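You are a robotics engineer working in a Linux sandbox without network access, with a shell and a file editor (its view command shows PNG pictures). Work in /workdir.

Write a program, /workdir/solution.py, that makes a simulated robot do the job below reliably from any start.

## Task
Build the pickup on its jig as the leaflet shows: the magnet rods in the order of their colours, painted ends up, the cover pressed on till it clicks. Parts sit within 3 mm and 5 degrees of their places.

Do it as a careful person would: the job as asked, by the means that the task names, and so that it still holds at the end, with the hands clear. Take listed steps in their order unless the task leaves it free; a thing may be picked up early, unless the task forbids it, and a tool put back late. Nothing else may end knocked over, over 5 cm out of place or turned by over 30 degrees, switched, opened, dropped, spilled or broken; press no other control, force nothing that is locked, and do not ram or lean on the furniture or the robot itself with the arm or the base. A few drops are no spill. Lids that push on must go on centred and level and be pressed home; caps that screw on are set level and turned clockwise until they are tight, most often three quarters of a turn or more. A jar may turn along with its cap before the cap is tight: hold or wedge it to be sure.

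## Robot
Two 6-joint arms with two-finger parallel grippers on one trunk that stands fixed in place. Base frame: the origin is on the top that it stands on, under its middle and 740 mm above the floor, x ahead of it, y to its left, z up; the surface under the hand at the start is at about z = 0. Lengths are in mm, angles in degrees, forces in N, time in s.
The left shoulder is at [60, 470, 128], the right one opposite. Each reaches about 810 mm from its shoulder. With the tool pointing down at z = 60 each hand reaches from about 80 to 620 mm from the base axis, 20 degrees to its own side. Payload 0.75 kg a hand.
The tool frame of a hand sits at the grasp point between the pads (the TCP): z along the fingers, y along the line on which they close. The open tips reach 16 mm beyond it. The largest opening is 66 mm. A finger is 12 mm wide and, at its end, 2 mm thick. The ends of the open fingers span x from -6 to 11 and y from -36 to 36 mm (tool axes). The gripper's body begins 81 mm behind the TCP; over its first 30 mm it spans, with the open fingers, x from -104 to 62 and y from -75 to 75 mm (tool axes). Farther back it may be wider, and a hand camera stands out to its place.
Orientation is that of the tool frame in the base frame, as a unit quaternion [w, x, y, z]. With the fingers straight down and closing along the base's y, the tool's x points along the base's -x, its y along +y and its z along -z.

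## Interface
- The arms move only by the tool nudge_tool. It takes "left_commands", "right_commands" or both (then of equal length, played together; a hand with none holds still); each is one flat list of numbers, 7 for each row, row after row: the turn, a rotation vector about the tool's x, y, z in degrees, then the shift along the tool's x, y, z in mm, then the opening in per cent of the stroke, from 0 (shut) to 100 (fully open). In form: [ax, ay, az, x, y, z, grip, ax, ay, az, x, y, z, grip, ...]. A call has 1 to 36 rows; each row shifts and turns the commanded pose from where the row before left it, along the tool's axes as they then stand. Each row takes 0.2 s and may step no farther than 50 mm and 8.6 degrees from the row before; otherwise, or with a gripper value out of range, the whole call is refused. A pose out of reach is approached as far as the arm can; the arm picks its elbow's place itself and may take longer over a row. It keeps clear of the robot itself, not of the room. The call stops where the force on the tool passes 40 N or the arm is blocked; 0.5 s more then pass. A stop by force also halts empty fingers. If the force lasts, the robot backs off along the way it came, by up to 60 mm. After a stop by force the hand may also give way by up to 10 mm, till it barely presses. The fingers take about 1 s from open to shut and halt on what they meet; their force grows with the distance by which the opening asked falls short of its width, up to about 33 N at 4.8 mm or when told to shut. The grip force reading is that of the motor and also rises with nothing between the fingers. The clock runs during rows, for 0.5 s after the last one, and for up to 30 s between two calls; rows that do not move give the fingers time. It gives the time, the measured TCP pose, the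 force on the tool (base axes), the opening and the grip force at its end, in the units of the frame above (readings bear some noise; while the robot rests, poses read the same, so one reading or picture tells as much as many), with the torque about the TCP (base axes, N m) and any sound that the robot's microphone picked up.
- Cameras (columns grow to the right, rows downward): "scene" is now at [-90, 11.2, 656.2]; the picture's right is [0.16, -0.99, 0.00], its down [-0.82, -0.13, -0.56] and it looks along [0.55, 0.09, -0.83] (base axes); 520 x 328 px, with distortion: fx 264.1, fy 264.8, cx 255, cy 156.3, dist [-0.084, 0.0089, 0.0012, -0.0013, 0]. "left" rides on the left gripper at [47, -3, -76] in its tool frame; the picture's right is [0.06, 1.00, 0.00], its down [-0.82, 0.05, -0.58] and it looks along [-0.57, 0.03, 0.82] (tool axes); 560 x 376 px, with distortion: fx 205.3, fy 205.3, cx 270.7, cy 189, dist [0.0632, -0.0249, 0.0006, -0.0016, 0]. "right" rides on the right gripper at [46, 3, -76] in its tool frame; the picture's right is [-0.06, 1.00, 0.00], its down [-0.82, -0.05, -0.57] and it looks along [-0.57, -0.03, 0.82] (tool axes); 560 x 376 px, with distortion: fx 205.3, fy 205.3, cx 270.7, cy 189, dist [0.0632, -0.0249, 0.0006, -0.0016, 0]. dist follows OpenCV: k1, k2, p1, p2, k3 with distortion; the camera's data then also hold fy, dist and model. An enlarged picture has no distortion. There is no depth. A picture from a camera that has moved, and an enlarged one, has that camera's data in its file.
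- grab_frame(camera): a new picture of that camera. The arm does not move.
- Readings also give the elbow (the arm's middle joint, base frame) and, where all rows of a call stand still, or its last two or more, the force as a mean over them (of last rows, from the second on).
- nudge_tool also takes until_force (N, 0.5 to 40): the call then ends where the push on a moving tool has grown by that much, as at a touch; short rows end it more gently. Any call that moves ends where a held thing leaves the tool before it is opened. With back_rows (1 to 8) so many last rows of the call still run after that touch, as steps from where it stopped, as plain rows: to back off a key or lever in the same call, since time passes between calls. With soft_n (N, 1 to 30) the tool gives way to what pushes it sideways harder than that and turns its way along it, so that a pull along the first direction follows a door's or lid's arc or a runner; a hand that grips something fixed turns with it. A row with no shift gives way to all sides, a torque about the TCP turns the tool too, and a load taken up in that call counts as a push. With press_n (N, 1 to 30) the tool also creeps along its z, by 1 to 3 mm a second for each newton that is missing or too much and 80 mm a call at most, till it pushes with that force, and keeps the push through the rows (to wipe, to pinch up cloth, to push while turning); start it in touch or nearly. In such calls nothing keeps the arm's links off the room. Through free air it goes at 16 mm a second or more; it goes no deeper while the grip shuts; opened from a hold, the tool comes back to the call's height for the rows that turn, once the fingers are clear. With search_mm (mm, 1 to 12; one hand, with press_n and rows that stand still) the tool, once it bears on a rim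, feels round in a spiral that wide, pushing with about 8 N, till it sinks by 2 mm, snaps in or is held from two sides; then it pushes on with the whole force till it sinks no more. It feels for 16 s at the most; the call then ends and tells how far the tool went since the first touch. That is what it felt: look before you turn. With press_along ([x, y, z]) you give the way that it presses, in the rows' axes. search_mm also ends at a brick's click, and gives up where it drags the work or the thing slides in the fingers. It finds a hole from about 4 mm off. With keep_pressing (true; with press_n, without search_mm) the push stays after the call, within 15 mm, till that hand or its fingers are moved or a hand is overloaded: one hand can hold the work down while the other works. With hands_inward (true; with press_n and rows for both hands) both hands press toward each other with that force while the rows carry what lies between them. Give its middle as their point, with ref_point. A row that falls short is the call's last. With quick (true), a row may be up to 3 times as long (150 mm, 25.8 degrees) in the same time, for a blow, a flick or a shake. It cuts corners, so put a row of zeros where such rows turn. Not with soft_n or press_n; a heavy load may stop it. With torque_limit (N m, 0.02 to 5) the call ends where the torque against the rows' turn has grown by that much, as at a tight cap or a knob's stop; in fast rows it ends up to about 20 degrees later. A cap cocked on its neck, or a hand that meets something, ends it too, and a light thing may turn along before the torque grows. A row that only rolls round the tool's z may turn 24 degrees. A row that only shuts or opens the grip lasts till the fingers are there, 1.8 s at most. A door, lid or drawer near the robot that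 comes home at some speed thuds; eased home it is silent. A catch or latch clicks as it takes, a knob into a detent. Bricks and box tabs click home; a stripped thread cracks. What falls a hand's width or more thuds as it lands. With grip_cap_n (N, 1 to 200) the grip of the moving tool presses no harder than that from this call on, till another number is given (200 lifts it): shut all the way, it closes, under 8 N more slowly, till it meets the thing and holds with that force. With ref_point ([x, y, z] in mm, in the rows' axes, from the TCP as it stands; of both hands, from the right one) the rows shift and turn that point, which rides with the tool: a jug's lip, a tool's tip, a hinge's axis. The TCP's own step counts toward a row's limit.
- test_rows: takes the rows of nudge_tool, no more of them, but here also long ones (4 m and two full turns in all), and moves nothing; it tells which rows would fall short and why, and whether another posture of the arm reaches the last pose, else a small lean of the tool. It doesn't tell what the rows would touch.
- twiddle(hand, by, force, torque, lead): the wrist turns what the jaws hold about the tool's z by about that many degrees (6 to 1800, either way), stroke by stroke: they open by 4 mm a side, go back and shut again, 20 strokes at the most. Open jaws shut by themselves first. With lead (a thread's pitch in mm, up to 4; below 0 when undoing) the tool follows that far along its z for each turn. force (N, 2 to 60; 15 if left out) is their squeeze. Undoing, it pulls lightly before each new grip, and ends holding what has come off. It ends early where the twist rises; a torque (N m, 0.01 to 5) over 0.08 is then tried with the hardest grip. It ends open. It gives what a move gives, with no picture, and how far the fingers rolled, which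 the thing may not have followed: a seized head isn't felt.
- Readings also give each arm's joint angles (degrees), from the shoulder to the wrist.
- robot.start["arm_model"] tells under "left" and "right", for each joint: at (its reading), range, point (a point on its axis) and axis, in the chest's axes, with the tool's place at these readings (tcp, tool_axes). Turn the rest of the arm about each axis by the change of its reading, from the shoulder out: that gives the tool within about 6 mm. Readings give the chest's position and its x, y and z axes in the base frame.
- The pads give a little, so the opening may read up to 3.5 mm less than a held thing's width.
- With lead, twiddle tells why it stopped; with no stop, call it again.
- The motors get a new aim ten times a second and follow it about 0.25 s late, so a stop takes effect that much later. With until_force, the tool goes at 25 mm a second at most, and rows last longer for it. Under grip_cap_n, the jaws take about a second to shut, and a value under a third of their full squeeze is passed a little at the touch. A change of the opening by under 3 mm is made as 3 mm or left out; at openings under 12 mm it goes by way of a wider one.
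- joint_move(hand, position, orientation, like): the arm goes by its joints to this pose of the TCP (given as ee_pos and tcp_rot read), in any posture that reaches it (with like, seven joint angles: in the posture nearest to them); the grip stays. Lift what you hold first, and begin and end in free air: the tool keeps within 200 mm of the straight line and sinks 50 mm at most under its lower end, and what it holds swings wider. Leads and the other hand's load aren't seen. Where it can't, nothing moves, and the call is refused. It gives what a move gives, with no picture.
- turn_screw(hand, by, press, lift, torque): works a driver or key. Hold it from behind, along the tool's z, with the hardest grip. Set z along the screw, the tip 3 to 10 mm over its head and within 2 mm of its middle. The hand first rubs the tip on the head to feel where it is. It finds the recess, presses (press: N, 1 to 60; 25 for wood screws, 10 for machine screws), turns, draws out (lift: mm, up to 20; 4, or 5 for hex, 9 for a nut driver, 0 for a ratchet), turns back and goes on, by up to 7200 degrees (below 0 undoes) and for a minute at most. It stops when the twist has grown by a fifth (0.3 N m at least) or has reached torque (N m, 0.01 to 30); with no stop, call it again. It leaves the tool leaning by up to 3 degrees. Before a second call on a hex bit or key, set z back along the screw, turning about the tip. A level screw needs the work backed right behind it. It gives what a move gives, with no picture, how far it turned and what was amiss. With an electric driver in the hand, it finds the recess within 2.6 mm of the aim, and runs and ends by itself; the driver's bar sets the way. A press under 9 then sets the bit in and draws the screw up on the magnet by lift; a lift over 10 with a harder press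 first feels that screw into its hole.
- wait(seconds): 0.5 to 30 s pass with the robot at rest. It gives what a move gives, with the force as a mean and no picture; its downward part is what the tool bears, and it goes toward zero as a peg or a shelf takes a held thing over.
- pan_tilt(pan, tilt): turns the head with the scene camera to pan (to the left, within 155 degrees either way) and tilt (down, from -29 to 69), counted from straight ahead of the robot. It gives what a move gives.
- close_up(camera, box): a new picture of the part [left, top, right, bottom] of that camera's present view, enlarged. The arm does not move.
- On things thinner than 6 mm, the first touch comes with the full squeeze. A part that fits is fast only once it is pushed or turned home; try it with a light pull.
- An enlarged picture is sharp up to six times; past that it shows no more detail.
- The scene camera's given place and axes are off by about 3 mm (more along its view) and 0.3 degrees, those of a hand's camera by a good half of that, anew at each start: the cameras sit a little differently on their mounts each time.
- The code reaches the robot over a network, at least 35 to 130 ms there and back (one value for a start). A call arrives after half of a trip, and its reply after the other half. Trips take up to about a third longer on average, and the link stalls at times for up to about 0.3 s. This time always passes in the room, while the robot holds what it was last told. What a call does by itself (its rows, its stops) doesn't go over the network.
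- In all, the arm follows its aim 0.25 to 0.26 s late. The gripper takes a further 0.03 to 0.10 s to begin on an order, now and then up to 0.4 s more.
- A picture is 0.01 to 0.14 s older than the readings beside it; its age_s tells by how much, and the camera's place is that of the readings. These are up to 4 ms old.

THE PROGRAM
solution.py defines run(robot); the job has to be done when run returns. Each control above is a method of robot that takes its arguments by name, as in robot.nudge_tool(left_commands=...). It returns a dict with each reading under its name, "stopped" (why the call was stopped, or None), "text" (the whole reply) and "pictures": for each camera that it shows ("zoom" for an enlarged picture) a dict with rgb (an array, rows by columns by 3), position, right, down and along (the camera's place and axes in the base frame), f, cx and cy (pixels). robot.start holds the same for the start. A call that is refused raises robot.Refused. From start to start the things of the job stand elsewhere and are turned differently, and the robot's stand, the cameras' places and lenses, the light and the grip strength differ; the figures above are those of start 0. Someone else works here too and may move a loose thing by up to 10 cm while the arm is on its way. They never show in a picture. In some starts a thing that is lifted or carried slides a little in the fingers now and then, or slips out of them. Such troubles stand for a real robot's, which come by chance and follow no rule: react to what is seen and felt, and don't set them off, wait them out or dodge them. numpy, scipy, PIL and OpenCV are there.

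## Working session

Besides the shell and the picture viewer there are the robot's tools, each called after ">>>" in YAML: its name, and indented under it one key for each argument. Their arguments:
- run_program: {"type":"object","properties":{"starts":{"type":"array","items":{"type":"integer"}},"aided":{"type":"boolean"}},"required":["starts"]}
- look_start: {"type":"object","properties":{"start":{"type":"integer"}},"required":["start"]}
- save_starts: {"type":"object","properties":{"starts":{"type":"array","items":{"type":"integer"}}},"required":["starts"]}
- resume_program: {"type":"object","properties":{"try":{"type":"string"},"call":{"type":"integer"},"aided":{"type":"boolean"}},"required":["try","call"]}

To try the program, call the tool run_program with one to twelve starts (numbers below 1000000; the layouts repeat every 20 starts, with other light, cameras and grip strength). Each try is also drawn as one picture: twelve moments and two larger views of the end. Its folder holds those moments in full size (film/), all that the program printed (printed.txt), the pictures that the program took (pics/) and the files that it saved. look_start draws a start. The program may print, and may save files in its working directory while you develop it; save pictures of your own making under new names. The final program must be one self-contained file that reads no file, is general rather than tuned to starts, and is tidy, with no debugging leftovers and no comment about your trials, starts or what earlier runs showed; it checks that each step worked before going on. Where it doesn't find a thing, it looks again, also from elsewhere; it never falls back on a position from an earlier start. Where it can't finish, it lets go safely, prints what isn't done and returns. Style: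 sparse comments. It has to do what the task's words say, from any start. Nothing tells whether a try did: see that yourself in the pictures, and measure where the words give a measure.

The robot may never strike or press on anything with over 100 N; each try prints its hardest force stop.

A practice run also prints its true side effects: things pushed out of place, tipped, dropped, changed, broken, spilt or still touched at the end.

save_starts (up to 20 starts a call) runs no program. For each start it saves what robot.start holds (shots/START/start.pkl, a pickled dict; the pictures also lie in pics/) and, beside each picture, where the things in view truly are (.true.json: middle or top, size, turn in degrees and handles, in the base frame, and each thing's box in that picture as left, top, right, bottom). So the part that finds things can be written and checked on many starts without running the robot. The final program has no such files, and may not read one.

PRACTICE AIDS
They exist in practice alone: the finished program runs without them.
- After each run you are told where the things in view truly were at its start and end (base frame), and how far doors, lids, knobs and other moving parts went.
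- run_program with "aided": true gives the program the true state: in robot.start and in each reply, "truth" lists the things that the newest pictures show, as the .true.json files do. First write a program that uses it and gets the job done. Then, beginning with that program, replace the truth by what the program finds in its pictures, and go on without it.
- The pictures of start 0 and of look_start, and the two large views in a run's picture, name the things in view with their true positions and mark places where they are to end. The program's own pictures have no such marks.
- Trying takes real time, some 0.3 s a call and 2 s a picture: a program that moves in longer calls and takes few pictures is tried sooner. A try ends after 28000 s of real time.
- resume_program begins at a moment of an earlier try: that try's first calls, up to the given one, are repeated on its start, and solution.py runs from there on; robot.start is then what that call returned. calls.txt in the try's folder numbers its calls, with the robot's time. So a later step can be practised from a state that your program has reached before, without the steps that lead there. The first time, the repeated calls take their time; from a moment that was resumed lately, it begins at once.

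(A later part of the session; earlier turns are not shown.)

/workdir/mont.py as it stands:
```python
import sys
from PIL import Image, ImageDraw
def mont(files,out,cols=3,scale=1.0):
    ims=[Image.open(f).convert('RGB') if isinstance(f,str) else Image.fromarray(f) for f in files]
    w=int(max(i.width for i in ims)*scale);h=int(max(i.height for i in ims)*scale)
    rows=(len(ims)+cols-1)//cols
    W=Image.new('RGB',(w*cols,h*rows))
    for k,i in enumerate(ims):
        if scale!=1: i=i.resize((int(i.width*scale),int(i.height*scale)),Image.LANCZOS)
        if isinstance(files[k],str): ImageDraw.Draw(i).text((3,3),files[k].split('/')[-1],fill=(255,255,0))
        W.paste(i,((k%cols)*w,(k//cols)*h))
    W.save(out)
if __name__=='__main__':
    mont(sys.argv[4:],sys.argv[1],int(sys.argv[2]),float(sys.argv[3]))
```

>>> run_program:
  starts: [10,11,12,13,14,15,16,17,18,19,20,27]
  aided: true

```text
start 10: the program ran to its end; ended at 4 s after 9 calls; force stops 0; side effects: none; picture: runs/005_start10/film.png
truly, at the start (base frame, mm): copper base plate middle [180.0, 210.0, 19.0], turned -90.0 degrees; wound bobbin middle [322.0, 139.0, 17.0], turned 120.0 degrees; short magnet rod middle [385.0, 18.0, 9.0], turned -26.0 degrees; long magnet rod middle [250.0, -80.0, 20.0], turned -90.0 degrees; white pickup cover middle [349.0, 257.0, 16.0], turned 174.0 degrees; pickup leaflet middle [515.0, 31.0, 133.0], turned -89.0 degrees; pickup jig middle [225.0, 40.0, 26.0], turned -90.0 degrees; brown parts board middle [245.0, 40.0, 9.0], turned -90.0 degrees
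truly, at the end (base frame, mm): copper base plate middle [180.0, 210.0, 19.0], turned -90.0 degrees; wound bobbin middle [322.0, 139.0, 17.0], turned 120.0 degrees; short magnet rod middle [385.0, 18.0, 9.0], turned -26.0 degrees; medium magnet rod middle [162.0, -72.0, 19.0], turned -109.0 degrees; long magnet rod middle [190.0, -176.0, 20.0], turned -90.0 degrees; long magnet rod middle [250.0, -80.0, 20.0], turned -90.0 degrees; short magnet rod middle [141.0, -24.0, 18.0], turned -157.0 degrees; medium magnet rod middle [119.0, -195.0, 19.0], turned 66.0 degrees; white pickup cover middle [349.0, 257.0, 16.0], turned 174.0 degrees; pickup jig middle [225.0, 40.0, 26.0], turned -90.0 degrees; brown parts board middle [245.0, 40.0, 9.0], turned -90.0 degrees

start 11: the program ran to its end; ended at 5 s after 9 calls; force stops 0; side effects: none; picture: runs/005_start11/film.png
truly, at the start (base frame, mm): copper base plate middle [180.0, 110.0, 19.0], turned -90.0 degrees; wound bobbin middle [350.0, -59.0, 17.0], turned -107.0 degrees; short magnet rod middle [237.0, 23.0, 18.0], turned 125.0 degrees; medium magnet rod middle [165.0, -21.0, 19.0], turned -118.0 degrees; long magnet rod middle [250.0, -180.0, 20.0], turned -90.0 degrees; short magnet rod middle [167.0, -59.0, 18.0], turned -23.0 degrees; medium magnet rod middle [275.0, -245.0, 19.0], turned -56.0 degrees; white pickup cover middle [326.0, -157.0, 16.0], turned -147.0 degrees; pickup leaflet middle [507.0, -21.0, 133.0], turned -88.0 degrees; pickup jig middle [225.0, -60.0, 26.0], turned -90.0 degrees; brown parts board middle [245.0, -60.0, 9.0], turned -90.0 degrees
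truly, at the end (base frame, mm): copper base plate middle [180.0, 110.0, 19.0], turned -90.0 degrees; wound bobbin middle [350.0, -59.0, 17.0], turned -107.0 degrees; short magnet rod middle [237.0, 23.0, 18.0], turned 125.0 degrees; medium magnet rod middle [165.0, -21.0, 19.0], turned -118.0 degrees; long magnet rod middle [190.0, -276.0, 20.0], turned -90.0 degrees; long magnet rod middle [250.0, -180.0, 20.0], turned -90.0 degrees; short magnet rod middle [167.0, -59.0, 18.0], turned -23.0 degrees; medium magnet rod middle [275.0, -245.0, 19.0], turned -56.0 degrees; white pickup cover middle [326.0, -157.0, 16.0], turned -147.0 degrees; pickup jig middle [225.0, -60.0, 26.0], turned -90.0 degrees; brown parts board middle [245.0, -60.0, 9.0], turned -90.0 degrees

start 12: the program ran to its end; ended at 4 s after 9 calls; force stops 0; side effects: none; picture: runs/005_start12/film.png
truly, at the start (base frame, mm): copper base plate middle [130.0, 160.0, 19.0], turned -90.0 degrees; wound bobbin middle [301.0, 49.0, 17.0], turned -152.0 degrees; short magnet rod middle [250.0, -232.0, 18.0], turned -71.0 degrees; medium magnet rod middle [180.0, -95.0, 19.0], turned 110.0 degrees; long magnet rod middle [200.0, -130.0, 20.0], turned -90.0 degrees; white pickup cover middle [295.0, 131.0, 16.0], turned 127.0 degrees; pickup leaflet middle [464.0, -2.0, 133.0], turned -89.0 degrees; pickup jig middle [175.0, -10.0, 26.0], turned -90.0 degrees; brown parts board middle [195.0, -10.0, 9.0], turned -90.0 degrees
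truly, at the end (base frame, mm): copper base plate middle [130.0, 160.0, 19.0], turned -90.0 degrees; wound bobbin middle [301.0, 49.0, 17.0], turned -152.0 degrees; short magnet rod middle [250.0, -232.0, 18.0], turned -71.0 degrees; medium magnet rod middle [180.0, -95.0, 19.0], turned 110.0 degrees; long magnet rod middle [140.0, -226.0, 20.0], turned -90.0 degrees; long magnet rod middle [200.0, -130.0, 20.0], turned -90.0 degrees; short magnet rod middle [152.0, -152.0, 18.0], turned 152.0 degrees; medium magnet rod middle [113.0, -265.0, 19.0], turned -102.0 degrees; white pickup cover middle [295.0, 131.0, 16.0], turned 127.0 degrees; pickup jig middle [175.0, -10.0, 26.0], turned -90.0 degrees; brown parts board middle [195.0, -10.0, 9.0], turned -90.0 degrees

start 13: the program ran to its end; ended at 4 s after 9 calls; force stops 0; side effects: none; picture: runs/005_start13/film.png
truly, at the start (base frame, mm): copper base plate middle [130.0, 160.0, 19.0], turned -90.0 degrees; wound bobbin middle [195.0, 160.0, 17.0], turned -90.0 degrees; short magnet rod middle [295.0, -44.0, 18.0], turned -101.0 degrees; long magnet rod middle [140.0, -226.0, 20.0], turned -90.0 degrees; long magnet rod middle [200.0, -130.0, 20.0], turned -90.0 degrees; white pickup cover middle [289.0, 111.0, 16.0], turned -60.0 degrees; pickup leaflet middle [451.0, -131.0, 133.0], turned -91.0 degrees; pickup jig middle [175.0, -10.0, 26.0], turned -90.0 degrees; brown parts board middle [195.0, -10.0, 9.0], turned -90.0 degrees
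truly, at the end (base frame, mm): copper base plate middle [130.0, 160.0, 19.0], turned -90.0 degrees; wound bobbin middle [195.0, 160.0, 17.0], turned -90.0 degrees; short magnet rod middle [295.0, -44.0, 18.0], turned -101.0 degrees; long magnet rod middle [140.0, -226.0, 20.0], turned -90.0 degrees; long magnet rod middle [200.0, -130.0, 20.0], turned -90.0 degrees; white pickup cover middle [289.0, 111.0, 16.0], turned -60.0 degrees; pickup leaflet middle [451.0, -131.0, 133.0], turned -91.0 degrees; pickup jig middle [175.0, -10.0, 26.0], turned -90.0 degrees; brown parts board middle [195.0, -10.0, 9.0], turned -90.0 degrees

start 14: the program ran to its end; ended at 5 s after 9 calls; force stops 0; side effects: none; picture: runs/005_start14/film.png
truly, at the start (base frame, mm): copper base plate middle [130.0, 210.0, 19.0], turned -90.0 degrees; wound bobbin middle [270.0, 179.0, 17.0], turned -50.0 degrees; short magnet rod middle [227.0, -44.0, 18.0], turned -29.0 degrees; medium magnet rod middle [283.0, -193.0, 19.0], turned -109.0 degrees; short magnet rod middle [335.0, -245.0, 9.0], turned 108.0 degrees; white pickup cover middle [281.0, -12.0, 16.0], turned -14.0 degrees; pickup leaflet middle [463.0, 70.0, 133.0], turned -89.0 degrees; brown parts board middle [195.0, 40.0, 9.0], turned -90.0 degrees; pickup jig middle [175.0, 40.0, 26.0], turned -90.0 degrees
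truly, at the end (base frame, mm): copper base plate middle [130.0, 210.0, 19.0], turned -90.0 degrees; wound bobbin middle [270.0, 179.0, 17.0], turned -50.0 degrees; short magnet rod middle [227.0, -44.0, 18.0], turned -29.0 degrees; medium magnet rod middle [283.0, -193.0, 19.0], turned -109.0 degrees; long magnet rod middle [140.0, -176.0, 20.0], turned -90.0 degrees; long magnet rod middle [200.0, -80.0, 20.0], turned -90.0 degrees; short magnet rod middle [335.0, -245.0, 9.0], turned 108.0 degrees; white pickup cover middle [281.0, -12.0, 16.0], turned -14.0 degrees; pickup jig middle [175.0, 40.0, 26.0], turned -90.0 degrees; brown parts board middle [195.0, 40.0, 9.0], turned -90.0 degrees; pickup leaflet middle [463.0, 70.0, 133.0], turned -89.0 degrees

start 15: the program ran to its end; ended at 5 s after 9 calls; force stops 0; side effects: none; picture: runs/005_start15/film.png
truly, at the start (base frame, mm): copper base plate middle [230.0, 160.0, 19.0], turned -90.0 degrees; wound bobbin middle [407.0, 0.0, 17.0], turned -144.0 degrees; short magnet rod middle [398.0, -80.0, 18.0], turned 14.0 degrees; medium magnet rod middle [377.0, -250.0, 19.0], turned 34.0 degrees; long magnet rod middle [240.0, -226.0, 20.0], turned -90.0 degrees; long magnet rod middle [300.0, -130.0, 20.0], turned -90.0 degrees; medium magnet rod middle [232.0, -266.0, 19.0], turned 152.0 degrees; white pickup cover middle [385.0, 84.0, 16.0], turned -19.0 degrees; pickup jig middle [275.0, -10.0, 26.0], turned -90.0 degrees; brown parts board middle [295.0, -10.0, 9.0], turned -90.0 degrees; pickup leaflet middle [560.0, -10.0, 133.0], turned -90.0 degrees
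truly, at the end (base frame, mm): copper base plate middle [230.0, 160.0, 19.0], turned -90.0 degrees; wound bobbin middle [407.0, 0.0, 17.0], turned -144.0 degrees; short magnet rod middle [398.0, -80.0, 18.0], turned 14.0 degrees; medium magnet rod middle [377.0, -250.0, 19.0], turned 34.0 degrees; long magnet rod middle [240.0, -226.0, 20.0], turned -90.0 degrees; long magnet rod middle [300.0, -130.0, 20.0], turned -90.0 degrees; medium magnet rod middle [232.0, -266.0, 19.0], turned 152.0 degrees; white pickup cover middle [385.0, 84.0, 16.0], turned -19.0 degrees; pickup jig middle [275.0, -10.0, 26.0], turned -90.0 degrees; brown parts board middle [295.0, -10.0, 9.0], turned -90.0 degrees

start 16: the program ran to its end; ended at 4 s after 9 calls; force stops 0; side effects: none; picture: runs/005_start16/film.png
truly, at the start (base frame, mm): copper base plate middle [180.0, 160.0, 19.0], turned -90.0 degrees; wound bobbin middle [320.0, 1.0, 17.0], turned 94.0 degrees; short magnet rod middle [322.0, -77.0, 18.0], turned 125.0 degrees; long magnet rod middle [190.0, -226.0, 20.0], turned -90.0 degrees; long magnet rod middle [250.0, -130.0, 20.0], turned -90.0 degrees; short magnet rod middle [205.0, -120.0, 18.0], turned 11.0 degrees; white pickup cover middle [341.0, 213.0, 16.0], turned -124.0 degrees; pickup jig middle [225.0, -10.0, 26.0], turned -90.0 degrees; pickup leaflet middle [497.0, -39.0, 133.0], turned -92.0 degrees; brown parts board middle [245.0, -10.0, 9.0], turned -90.0 degrees
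truly, at the end (base frame, mm): copper base plate middle [180.0, 160.0, 19.0], turned -90.0 degrees; wound bobbin middle [320.0, 1.0, 17.0], turned 94.0 degrees; short magnet rod middle [322.0, -77.0, 18.0], turned 125.0 degrees; medium magnet rod middle [155.0, -84.0, 19.0], turned 0.0 degrees; long magnet rod middle [190.0, -226.0, 20.0], turned -90.0 degrees; long magnet rod middle [250.0, -130.0, 20.0], turned -90.0 degrees; short magnet rod middle [205.0, -120.0, 18.0], turned 11.0 degrees; medium magnet rod middle [131.0, -216.0, 19.0], turned -110.0 degrees; white pickup cover middle [341.0, 213.0, 16.0], turned -124.0 degrees; pickup jig middle [225.0, -10.0, 26.0], turned -90.0 degrees; brown parts board middle [245.0, -10.0, 9.0], turned -90.0 degrees

start 17: the program ran to its end; ended at 5 s after 9 calls; force stops 0; side effects: none; picture: runs/005_start17/film.png
truly, at the start (base frame, mm): copper base plate middle [230.0, 210.0, 19.0], turned -90.0 degrees; wound bobbin middle [399.0, -75.0, 17.0], turned -21.0 degrees; short magnet rod middle [410.0, 59.0, 18.0], turned -140.0 degrees; medium magnet rod middle [190.0, -23.0, 19.0], turned 68.0 degrees; long magnet rod middle [300.0, -80.0, 20.0], turned -90.0 degrees; medium magnet rod middle [152.0, -244.0, 10.0], turned 155.0 degrees; white pickup cover middle [388.0, 152.0, 16.0], turned 32.0 degrees; pickup jig middle [275.0, 40.0, 26.0], turned -90.0 degrees; pickup leaflet middle [560.0, 40.0, 133.0], turned -90.0 degrees; brown parts board middle [295.0, 40.0, 9.0], turned -90.0 degrees
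truly, at the end (base frame, mm): copper base plate middle [230.0, 210.0, 19.0], turned -90.0 degrees; wound bobbin middle [399.0, -75.0, 17.0], turned -21.0 degrees; short magnet rod middle [410.0, 59.0, 18.0], turned -140.0 degrees; medium magnet rod middle [190.0, -23.0, 19.0], turned 68.0 degrees; long magnet rod middle [240.0, -176.0, 20.0], turned -90.0 degrees; long magnet rod middle [300.0, -80.0, 20.0], turned -90.0 degrees; short magnet rod middle [211.0, -120.0, 18.0], turned -122.0 degrees; medium magnet rod middle [152.0, -244.0, 10.0], turned 155.0 degrees; white pickup cover middle [388.0, 152.0, 16.0], turned 32.0 degrees; pickup jig middle [275.0, 40.0, 26.0], turned -90.0 degrees; brown parts board middle [295.0, 40.0, 9.0], turned -90.0 degrees

start 18: the program ran to its end; ended at 4 s after 9 calls; force stops 0; side effects: none; picture: runs/005_start18/film.png
truly, at the start (base frame, mm): copper base plate middle [130.0, 210.0, 19.0], turned -90.0 degrees; wound bobbin middle [275.0, 17.0, 17.0], turned 0.0 degrees; short magnet rod middle [204.0, 120.0, 18.0], turned -131.0 degrees; long magnet rod middle [200.0, -80.0, 20.0], turned -90.0 degrees; white pickup cover middle [322.0, 256.0, 16.0], turned 73.0 degrees; pickup leaflet middle [460.0, 40.0, 133.0], turned -90.0 degrees; pickup jig middle [175.0, 40.0, 26.0], turned -90.0 degrees; brown parts board middle [195.0, 40.0, 9.0], turned -90.0 degrees
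truly, at the end (base frame, mm): copper base plate middle [130.0, 210.0, 19.0], turned -90.0 degrees; wound bobbin middle [275.0, 17.0, 17.0], turned 0.0 degrees; short magnet rod middle [204.0, 120.0, 18.0], turned -131.0 degrees; long magnet rod middle [140.0, -176.0, 20.0], turned -90.0 degrees; long magnet rod middle [200.0, -80.0, 20.0], turned -90.0 degrees; white pickup cover middle [322.0, 256.0, 16.0], turned 73.0 degrees; pickup jig middle [175.0, 40.0, 26.0], turned -90.0 degrees; brown parts board middle [195.0, 40.0, 9.0], turned -90.0 degrees; pickup leaflet middle [460.0, 40.0, 133.0], turned -90.0 degrees

start 19: the program ran to its end; ended at 4 s after 9 calls; force stops 0; side effects: none; picture: runs/005_start19/film.png
truly, at the start (base frame, mm): copper base plate middle [130.0, 160.0, 19.0], turned -90.0 degrees; wound bobbin middle [261.0, 46.0, 17.0], turned -89.0 degrees; short magnet rod middle [241.0, -127.0, 18.0], turned 51.0 degrees; medium magnet rod middle [155.0, 96.0, 19.0], turned 36.0 degrees; long magnet rod middle [200.0, -130.0, 20.0], turned -90.0 degrees; white pickup cover middle [256.0, -63.0, 16.0], turned 66.0 degrees; pickup leaflet middle [454.0, 27.0, 133.0], turned -88.0 degrees; pickup jig middle [175.0, -10.0, 26.0], turned -90.0 degrees; brown parts board middle [195.0, -10.0, 9.0], turned -90.0 degrees
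truly, at the end (base frame, mm): copper base plate middle [130.0, 160.0, 19.0], turned -90.0 degrees; wound bobbin middle [261.0, 46.0, 17.0], turned -89.0 degrees; short magnet rod middle [241.0, -127.0, 18.0], turned 51.0 degrees; medium magnet rod middle [155.0, 96.0, 19.0], turned 36.0 degrees; long magnet rod middle [200.0, -130.0, 20.0], turned -90.0 degrees; short magnet rod middle [97.0, 1.0, 18.0], turned -47.0 degrees; medium magnet rod middle [73.0, -279.0, 19.0], turned 6.0 degrees; white pickup cover middle [256.0, -63.0, 16.0], turned 66.0 degrees; pickup jig middle [175.0, -10.0, 26.0], turned -90.0 degrees; brown parts board middle [195.0, -10.0, 9.0], turned -90.0 degrees

start 20: the program ran to its end; ended at 4 s after 9 calls; force stops 0; side effects: none; picture: runs/005_start20/film.png
truly, at the start (base frame, mm): copper base plate middle [230.0, 210.0, 19.0], turned -90.0 degrees; wound bobbin middle [309.0, 248.0, 17.0], turned 111.0 degrees; short magnet rod middle [383.0, 50.0, 18.0], turned -156.0 degrees; medium magnet rod middle [216.0, 93.0, 19.0], turned 141.0 degrees; long magnet rod middle [240.0, -176.0, 20.0], turned -90.0 degrees; long magnet rod middle [300.0, -80.0, 20.0], turned -90.0 degrees; medium magnet rod middle [269.0, -249.0, 10.0], turned -146.0 degrees; white pickup cover middle [413.0, 196.0, 16.0], turned 135.0 degrees; pickup jig middle [275.0, 40.0, 26.0], turned -90.0 degrees; brown parts board middle [295.0, 40.0, 9.0], turned -90.0 degrees; pickup leaflet middle [560.0, 40.0, 133.0], turned -90.0 degrees
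truly, at the end (base frame, mm): copper base plate middle [230.0, 210.0, 19.0], turned -90.0 degrees; wound bobbin middle [309.0, 248.0, 17.0], turned 111.0 degrees; short magnet rod middle [383.0, 50.0, 18.0], turned -156.0 degrees; medium magnet rod middle [216.0, 93.0, 19.0], turned 141.0 degrees; long magnet rod middle [240.0, -176.0, 20.0], turned -90.0 degrees; long magnet rod middle [300.0, -80.0, 20.0], turned -90.0 degrees; short magnet rod middle [195.0, 75.0, 18.0], turned 113.0 degrees; medium magnet rod middle [269.0, -249.0, 10.0], turned -146.0 degrees; white pickup cover middle [413.0, 196.0, 16.0], turned 135.0 degrees; pickup jig middle [275.0, 40.0, 26.0], turned -90.0 degrees; brown parts board middle [295.0, 40.0, 9.0], turned -90.0 degrees

start 27: the program ran to its end; ended at 4 s after 9 calls; force stops 0; side effects: none; picture: runs/005_start27/film.png
truly, at the start (base frame, mm): copper base plate middle [130.0, 210.0, 19.0], turned -90.0 degrees; wound bobbin middle [315.0, 6.0, 17.0], turned -61.0 degrees; short magnet rod middle [278.0, 177.0, 18.0], turned 151.0 degrees; long magnet rod middle [200.0, -80.0, 20.0], turned -90.0 degrees; white pickup cover middle [332.0, 258.0, 14.0], turned -106.0 degrees; pickup leaflet middle [460.0, 40.0, 133.0], turned -90.0 degrees; pickup jig middle [175.0, 40.0, 26.0], turned -90.0 degrees; brown parts board middle [195.0, 40.0, 9.0], turned -90.0 degrees
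truly, at the end (base frame, mm): copper base plate middle [130.0, 210.0, 19.0], turned -90.0 degrees; wound bobbin middle [315.0, 6.0, 17.0], turned -61.0 degrees; short magnet rod middle [278.0, 177.0, 18.0], turned 151.0 degrees; medium magnet rod middle [113.0, 23.0, 19.0], turned -95.0 degrees; long magnet rod middle [140.0, -176.0, 20.0], turned -90.0 degrees; long magnet rod middle [200.0, -80.0, 20.0], turned -90.0 degrees; medium magnet rod middle [138.0, -203.0, 19.0], turned 99.0 degrees; white pickup cover middle [332.0, 258.0, 14.0], turned -106.0 degrees; pickup jig middle [175.0, 40.0, 26.0], turned -90.0 degrees; brown parts board middle [195.0, 40.0, 9.0], turned -90.0 degrees; pickup leaflet middle [460.0, 40.0, 133.0], turned -90.0 degrees
```

```bash
cd /workdir; python3 - <<'EOF'
import json,glob,re
from PIL import Image, ImageDraw
runs=sorted(glob.glob('runs/00[45]_start*'),key=lambda s:int(s.split('start')[1]))
W=Image.new('RGB',(312*5,196*5))
for k,r in enumerate(runs):
    im=Image.open(r+'/pics/005_zoom.png').resize((312,196),Image.LANCZOS)
    ImageDraw.Draw(im).text((3,3),r.split('_')[1],fill=(255,0,0))
    W.paste(im,((k%5)*312,(k//5)*196))
    T=json.load(open(r+'/truth.json'))
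    jig=[t for t in T if 'jig' in t['name']][0]['centre']
    print(r.split('_')[1],'jig',jig[:2],[(t['name'][0],*map(int,t['centre'])) for t in T if 'rod' in t['name'] and 'long' not in t['name']], sum('long' in t['name'] for t in T))
W.save('pics/m.png')
EOF
```

```text
start0 jig [275.0, 40.0] [('m', 216, 93, 19), ('s', 195, 75, 18), ('m', 269, -249, 10), ('s', 383, 50, 18)] 2
start1 jig [175.0, 40.0] [('s', 253, -39, 18), ('s', 261, -228, 18), ('m', 112, -105, 19), ('m', 56, -230, 10)] 2
start2 jig [275.0, 40.0] [('s', 406, 137, 18), ('m', 218, 41, 19), ('s', 201, -48, 18), ('m', 228, -224, 19)] 2
start3 jig [175.0, 40.0] [('s', 255, -151, 18), ('s', 180, -130, 18), ('m', 76, -86, 19), ('m', 91, -254, 10)] 2
start4 jig [275.0, 40.0] [('m', 205, 103, 19), ('s', 211, 147, 18), ('m', 76, -148, 10), ('s', 392, 139, 18)] 2
start5 jig [175.0, 40.0] [('s', 271, 82, 18), ('m', 283, -225, 19), ('s', 255, -253, 9), ('m', 165, -158, 19)] 2
start6 jig [275.0, 40.0] [('s', 347, -59, 18), ('m', 199, -118, 19), ('s', 181, -21, 18), ('m', 334, -200, 19)] 2
start7 jig [175.0, 40.0] [('s', 278, 177, 18), ('m', 113, 23, 19), ('s', 85, 13, 18), ('m', 138, -203, 19)] 2
start8 jig [275.0, -10.0] [('s', 397, -206, 18), ('m', 188, 78, 19), ('s', 280, -163, 18), ('m', 320, -200, 19)] 2
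start9 jig [275.0, 40.0] [('s', 360, 54, 18), ('s', 219, -105, 18), ('m', 267, -156, 19), ('m', 193, -92, 19)] 2
start10 jig [225.0, 40.0] [('s', 385, 18, 9), ('s', 141, -24, 18), ('m', 162, -72, 19), ('m', 119, -195, 19)] 2
start11 jig [225.0, -60.0] [('s', 237, 23, 18), ('m', 165, -21, 19), ('s', 167, -59, 18), ('m', 275, -245, 19)] 2
start12 jig [175.0, -10.0] [('s', 250, -232, 18), ('m', 180, -95, 19), ('s', 152, -152, 18), ('m', 113, -265, 19)] 2
start13 jig [175.0, -10.0] [('s', 295, -44, 18), ('s', 100, 98, 18), ('m', 82, -119, 19), ('m', 66, -257, 19)] 2
start14 jig [175.0, 40.0] [('s', 227, -44, 18), ('m', 283, -193, 19), ('s', 335, -245, 9)] 2
start15 jig [275.0, -10.0] [('s', 398, -80, 18), ('m', 377, -250, 19), ('m', 232, -266, 19), ('s', 157, -171, 9)] 2
start16 jig [225.0, -10.0] [('s', 322, -77, 18), ('s', 205, -120, 18), ('m', 155, -84, 19), ('m', 131, -216, 19)] 2
start17 jig [275.0, 40.0] [('s', 410, 59, 18), ('m', 190, -23, 19), ('m', 152, -244, 10), ('s', 211, -120, 18)] 2
start18 jig [175.0, 40.0] [('s', 204, 120, 18), ('m', 51, 206, 10), ('s', 98, -109, 18), ('m', 75, -204, 19)] 2
start19 jig [175.0, -10.0] [('s', 241, -127, 18), ('m', 155, 96, 19), ('s', 97, 1, 18), ('m', 73, -279, 19)] 2
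start20 jig [275.0, 40.0] [('s', 383, 50, 18), ('m', 216, 93, 19), ('m', 269, -249, 10), ('s', 195, 75, 18)] 2
start27 jig [175.0, 40.0] [('s', 278, 177, 18), ('m', 113, 23, 19), ('s', 85, 13, 18), ('m', 138, -203, 19)] 2
```

View /workdir/pics/m.png

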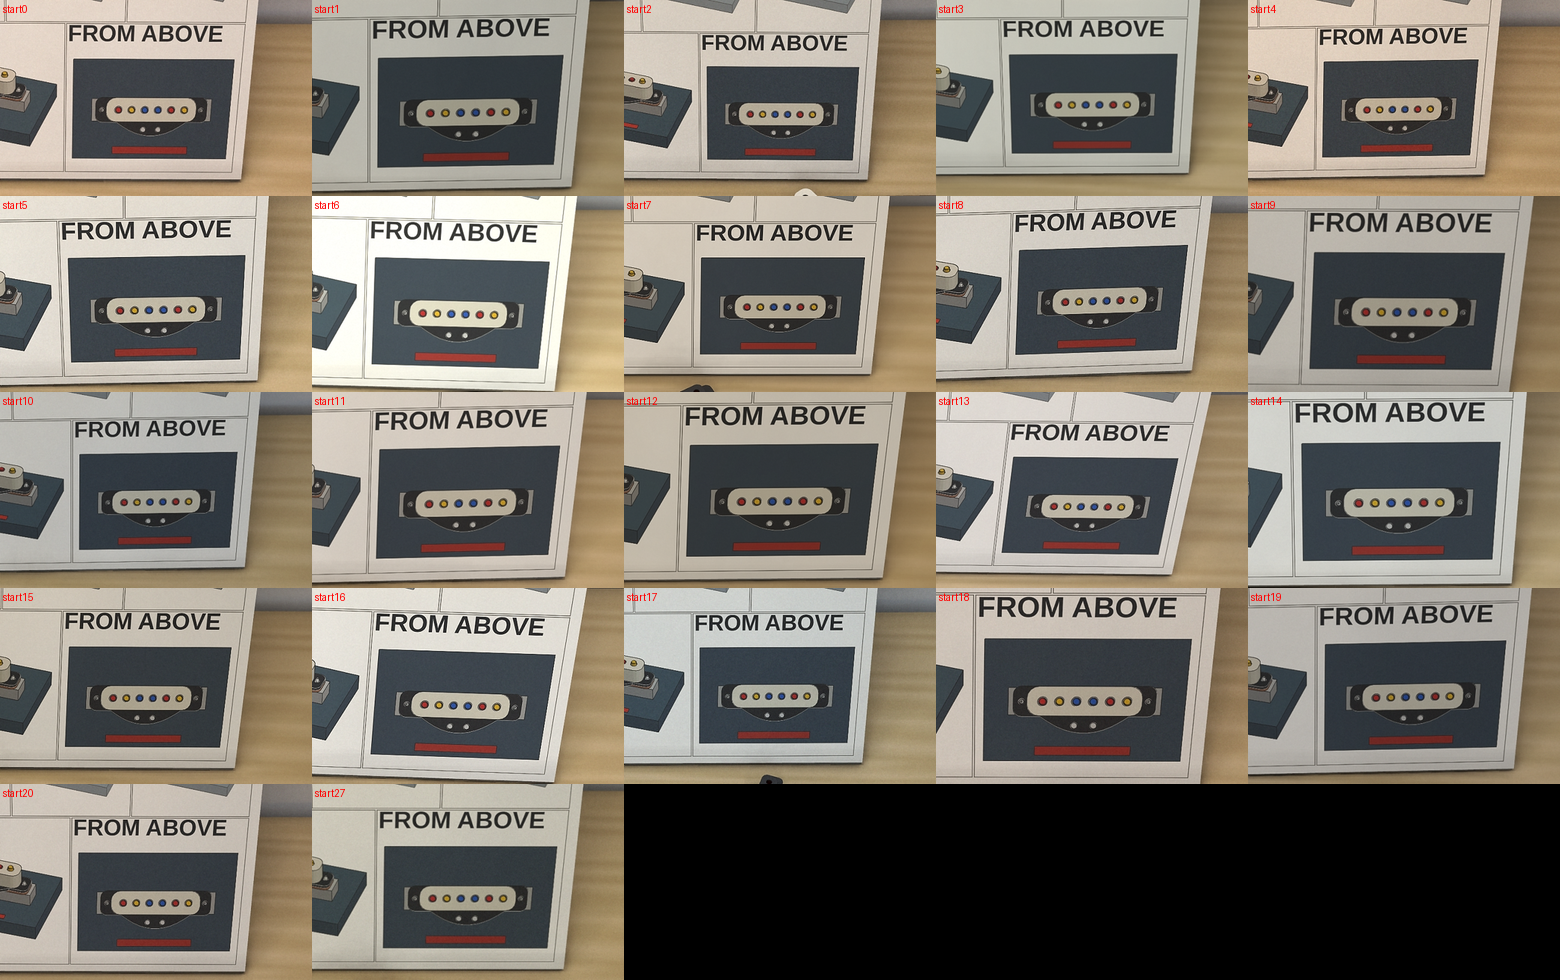

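```bash
cd /workdir; python3 mont.py pics/m.png 3 1 runs/005_start14/pics/00[3-9]_*.png runs/005_start14/film/11*
```

```text
(no output)
```

View /workdir/pics/m.png

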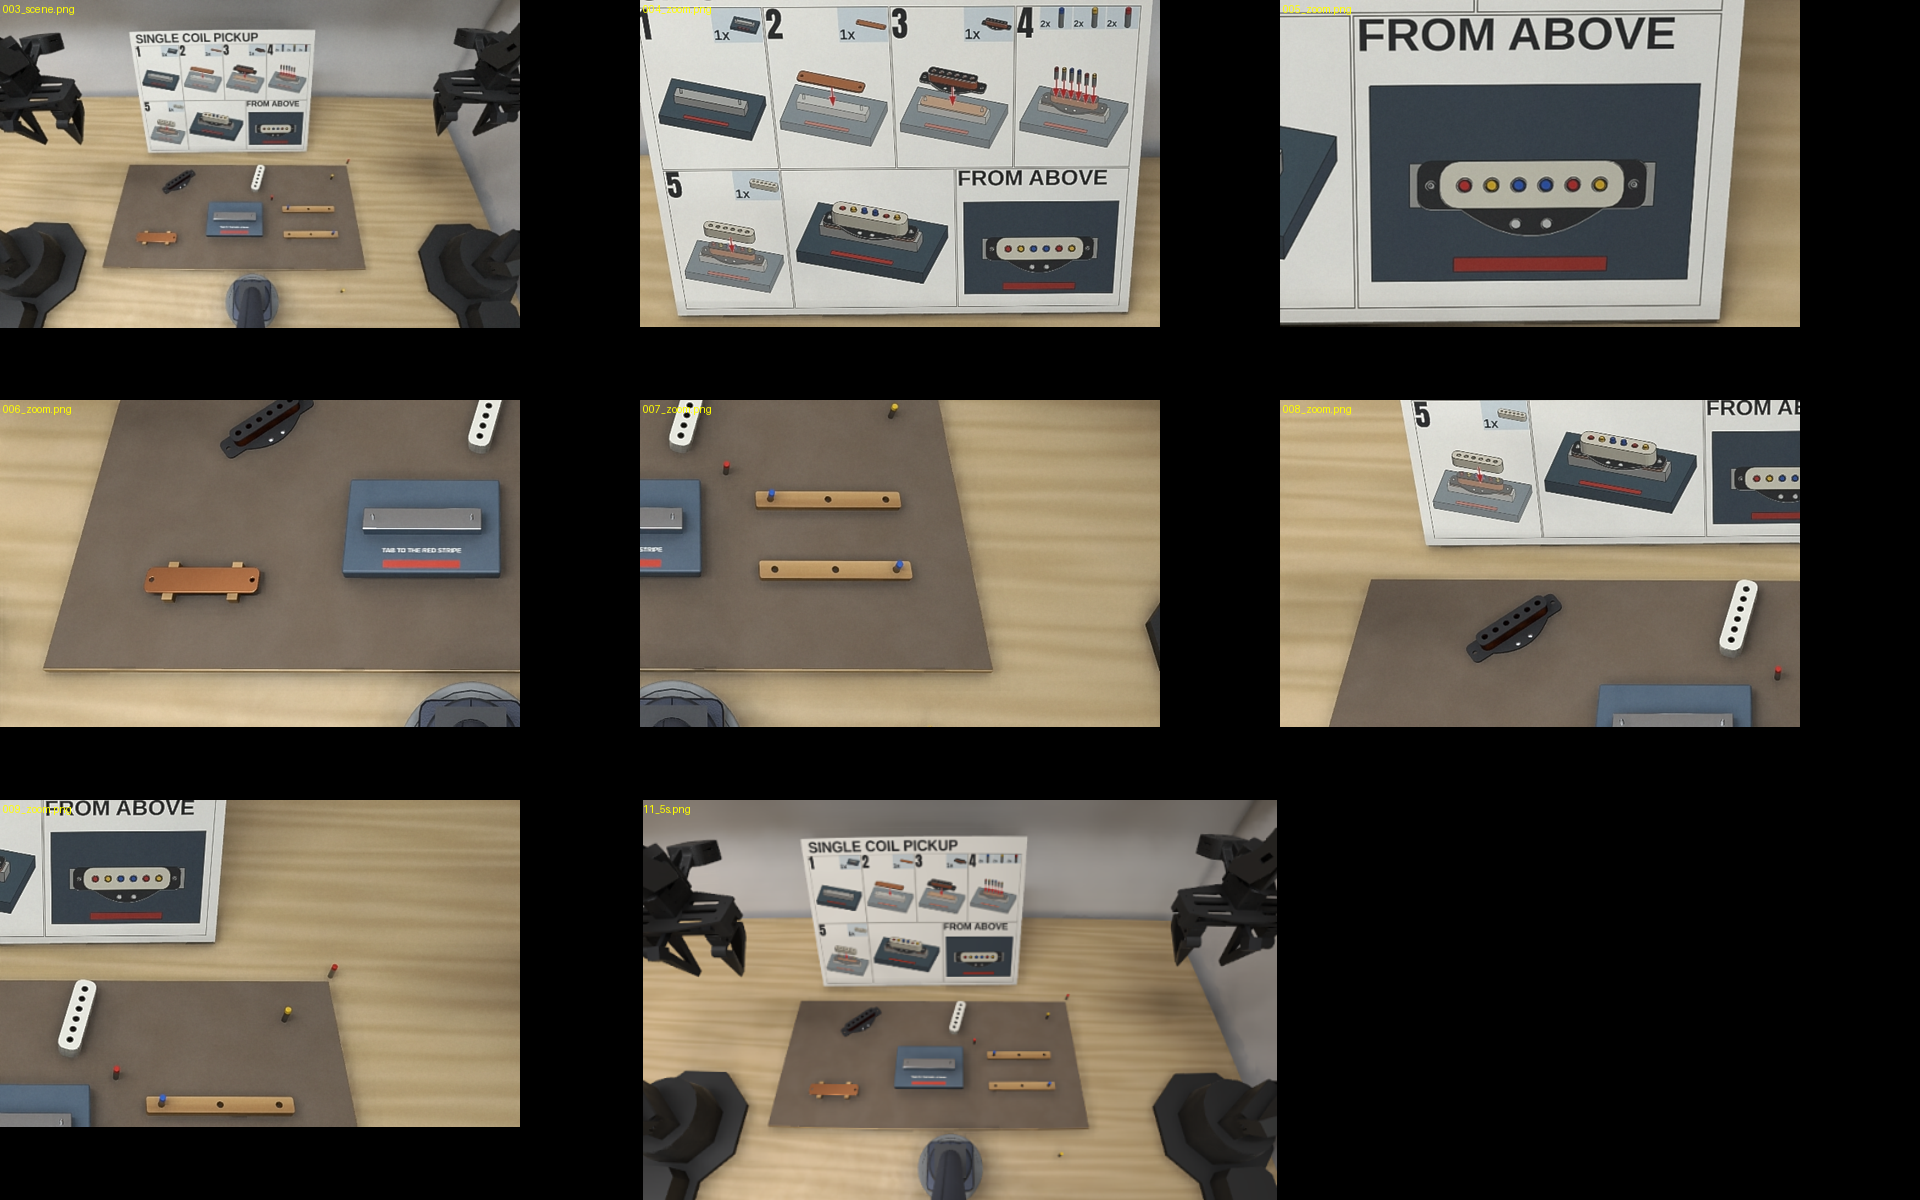

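```bash
cd /workdir
cat > lib0.py <<'EOF'
import numpy as np, pickle, json, time
from scipy.spatial.transform import Rotation as Rot
np.set_printoptions(precision=2,suppress=True,linewidth=200)
def qR(q): return Rot.from_quat([q[1],q[2],q[3],q[0]]).as_matrix()
def down(yaw):
    c,s=np.cos(np.radians(yaw)),np.sin(np.radians(yaw))
    return np.array([[c,s,0],[s,-c,0],[0,0,-1.]])
LOG=[]
def keep(tag,r,**kw):
    d={k:v for k,v in r.items() if k!='pictures'}
    d['pictures']={c:dict(p) for c,p in r.get('pictures',{}).items()}
    d['tag']=tag; d.update(kw); LOG.append(d)
def dump(): pickle.dump(LOG,open('log.pkl','wb'))
class Arm:
    def __init__(s,robot,h):
        s.r=robot;s.h=h;s.read(robot.start);s.cp=s.p.copy();s.cR=s.R.copy();s.g=100
    def read(s,r):
        s.p=np.array(r[s.h+'_ee_pos']);s.R=qR(r[s.h+'_tcp_rot']);s.F=np.array(r[s.h+'_contact_force']);s.q=np.array(r[s.h+'_joint angles']);s.gap=r[s.h+'_finger_gap'];s.last=r
    def go(s,p,R=None,g=None,step=25,hold=0,**kw):
        R=s.cR if R is None else R
        if g is not None: s.g=g
        p=np.array(p,float)
        rv=Rot.from_matrix(s.cR.T@R).as_rotvec()
        n=max(1,int(np.ceil(max(np.linalg.norm(p-s.cp)/step,np.degrees(np.linalg.norm(rv))/6))))
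        rows=[];Rk=s.cR
        for k in range(n):
            rows+=[*np.degrees(rv/n),*(Rk.T@(p-s.cp)/n),s.g]
            Rk=Rk@Rot.from_rotvec(rv/n).as_matrix()
        rows+=[0,0,0,0,0,0,s.g]*hold
        r=s.r.nudge_tool(**{s.h+'_commands':[float(x) for x in rows]},**kw)
        s.cp=p;s.cR=R;s.read(r)
        keep('go',r,cp=s.cp.copy(),cR=s.cR.copy(),hand=s.h)
        return r
    def show(s,t=''):
        print(t,'t',s.last['time_s'],'err',s.p-s.cp,'rot',np.degrees(Rot.from_matrix(s.R@s.cR.T).as_rotvec()),'F',s.F,'gap',s.gap,s.last['stopped'] or '')
EOF
cat lib0.py - > solution.py <<'EOF'
def run(robot):
    L=Arm(robot,'left');Rr=Arm(robot,'right')
    Rr.go([200,-360,280]);Rr.show('park')
    L.go([275,40,160],down(90));L.show('a')
    print(L.last['text'],list(L.last['pictures']))
    for k in range(3):
        L.go(L.cp);L.show('zero')
    keep('pic',robot.grab_frame(camera='left'))
    L.go([275,40,90]);L.show('b')
    keep('pic',robot.grab_frame(camera='left'))
    for ax in range(3):
        for sg in (1,-1):
            for k in range(8):
                d=np.zeros(3);d[ax]=sg*1.0
                L.go(L.cp+d);L.show('s%d%+d'%(ax,sg))
            keep('pic',robot.close_up(camera='left',box=[180,120,360,240]))
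    L.go(L.cp,g=8);L.show('shut')
    keep('pic',robot.grab_frame(camera='left'))
    keep('pic',robot.close_up(camera='left',box=[230,120,323,182]))
    keep('pic',robot.grab_frame(camera='scene'))
    dump()
EOF
```

```text
(no output)
```

>>> run_program:
  starts: [0]

```text
start 0: the program ran to its end; ended at 54 s after 66 calls; force stops 0; side effects: none; picture: runs/006_start0/film.png
truly, at the start (base frame, mm): copper base plate middle [230.0, 210.0, 19.0], turned -90.0 degrees; wound bobbin middle [309.0, 248.0, 17.0], turned 111.0 degrees; medium magnet rod middle [216.0, 93.0, 19.0], turned 142.0 degrees; long magnet rod middle [240.0, -176.0, 20.0], turned -90.0 degrees; long magnet rod middle [300.0, -80.0, 20.0], turned -90.0 degrees; short magnet rod middle [195.0, 75.0, 18.0], turned 113.0 degrees; medium magnet rod middle [269.0, -249.0, 10.0], turned -146.0 degrees; white pickup cover middle [413.0, 196.0, 16.0], turned 135.0 degrees; pickup jig middle [275.0, 40.0, 26.0], turned -90.0 degrees; brown parts board middle [295.0, 40.0, 9.0], turned -90.0 degrees; pickup leaflet middle [560.0, 40.0, 133.0], turned -90.0 degrees
truly, at the end (base frame, mm): copper base plate middle [230.0, 210.0, 19.0], turned -90.0 degrees; wound bobbin middle [309.0, 248.0, 17.0], turned 111.0 degrees; short magnet rod middle [383.0, 50.0, 18.0], turned -156.0 degrees; medium magnet rod middle [216.0, 93.0, 19.0], turned 142.0 degrees; short magnet rod middle [195.0, 75.0, 18.0], turned 113.0 degrees; medium magnet rod middle [269.0, -249.0, 10.0], turned -146.0 degrees; white pickup cover middle [413.0, 196.0, 16.0], turned 135.0 degrees; pickup jig middle [275.0, 40.0, 26.0], turned -90.0 degrees; brown parts board middle [295.0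, 40.0, 9.0], turned -90.0 degrees; pickup leaflet middle [560.0, 40.0, 133.0], turned -90.0 degrees
.65 -0.    0.  ] F [ 5.1 -9.3  0.1] gap 65.9 
s1+1 t 28.6 err [ 2.6 -2.6 -5.3] rot [0.73 0.08 0.  ] F [  6.4 -11.5   0.4] gap 65.9 
s1+1 t 29.4 err [ 1.8 -1.9 -7.8] rot [0.97 0.16 0.  ] F [  6.6 -13.9  -1.5] gap 65.9 
s1+1 t 30.3 err [ 1.1 -1.7 -8.2] rot [0.97 0.16 0.  ] F [  6.7 -13.7  -0.6] gap 65.9 
s1+1 t 31.1 err [ 0.8 -1.8 -7.6] rot [0.97 0.16 0.  ] F [  5.9 -14.5  -1.1] gap 65.9 
s1-1 t 32.1 err [ 0.8 -0.7 -7.5] rot [0.97 0.16 0.  ] F [ 3.9 -7.5 -1.5] gap 65.9 
s1-1 t 32.9 err [ 0.5  1.4 -7.3] rot [1.22 0.24 0.  ] F [-0.1  1.1 -4. ] gap 65.9 
s1-1 t 33.7 err [ 0.5  1.8 -6.5] rot [1.13 0.16 0.  ] F [-1.4  4.8 -3.7] gap 65.9 
s1-1 t 34.5 err [ 0.7  2.4 -6. ] rot [1.13 0.16 0.  ] F [-2.6  4.9 -3.9] gap 65.9 
s1-1 t 35.4 err [ 0.9  2.4 -4.7] rot [0.97 0.16 0.  ] F [-3.5  6.3 -1.9] gap 65.9 
s1-1 t 36.2 err [ 1.2  3.  -4.3] rot [0.73 0.08 0.  ] F [-4.1  8.6 -2.2] gap 65.9 
s1-1 t 37.0 err [ 1.6  3.4 -3.2] rot [ 0.65 -0.    0.16] F [-4.   9.6 -2.2] gap 65.9 
s1-1 t 37.8 err [ 2.   3.3 -1.1] rot [ 0.65 -0.    0.16] F [-4.4 10.5 -2. ] gap 65.9 
s2+1 t 38.8 err [ 2.1  3.1 -1.8] rot [ 0.65 -0.    0.16] F [-4.4 11.5 -3.4] gap 65.9 
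s2+1 t 39.6 err [ 2.   3.3 -2. ] rot [ 0.65 -0.    0.16] F [-4.7 10.  -2.2] gap 65.9 
s2+1 t 40.5 err [ 1.9  3.3 -2.6] rot [ 0.65 -0.    0.  ] F [-3.6 10.  -2.7] gap 65.9 
s2+1 t 41.3 err [ 1.8  3.3 -3.5] rot [ 0.65 -0.    0.  ] F [-4.2  8.6 -2.9] gap 65.9 
s2+1 t 42.1 err [ 1.9  2.8 -3.4] rot [ 0.65 -0.    0.  ] F [-3.7  9.6 -3.5] gap 65.9 
s2+1 t 42.9 err [ 1.8  2.9 -3.9] rot [0.81 0.16 0.  ] F [-2.5  9.5 -2.5] gap 65.9 
s2+1 t 43.7 err [ 1.7  3.1 -4.1] rot [0.89 0.08 0.  ] F [-3.   8.1 -3.3] gap 65.9 
s2+1 t 44.6 err [ 1.7  3.1 -4.7] rot [0.89 0.08 0.  ] F [-3.4  8.5 -2.8] gap 65.9 
s2-1 t 45.5 err [ 1.7  3.  -3.5] rot [0.89 0.08 0.  ] F [-3.3  7.  -1.8] gap 65.9 
s2-1 t 46.4 err [ 1.7  2.8 -2.3] rot [0.89 0.08 0.  ] F [-2.3  6.5 -2.3] gap 65.9 
s2-1 t 47.2 err [ 1.9  1.9 -1.1] rot [ 0.65 -0.    0.  ] F [-2.6  7.  -0.1] gap 65.9 
s2-1 t 48.0 err [ 2.4  1.  -0.2] rot [ 0.41 -0.08  0.  ] F [-2.   3.9  1.8] gap 65.9 
s2-1 t 48.8 err [2.5 0.7 0.8] rot [ 0.41 -0.24  0.  ] F [-3.3  7.7 -0.6] gap 65.9 
s2-1 t 49.8 err [2.5 0.6 1.8] rot [ 0.41 -0.24  0.  ] F [-3.5  7.   0.1] gap 65.9 
s2-1 t 50.6 err [ 2.8 -0.1  2.7] rot [ 0.16 -0.32  0.  ] F [-0.6  1.7  2.4] gap 65.9 
s2-1 t 51.4 err [ 3.2 -0.7  3.8] rot [-0.08 -0.41  0.  ] F [ 0.8 -1.2  2.4] gap 65.9 
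shut t 53.1 err [ 3.2 -1.3  2.5] rot [-0.24 -0.41  0.  ] F [ 0.5 -2.5  2.1] gap 6.1
```

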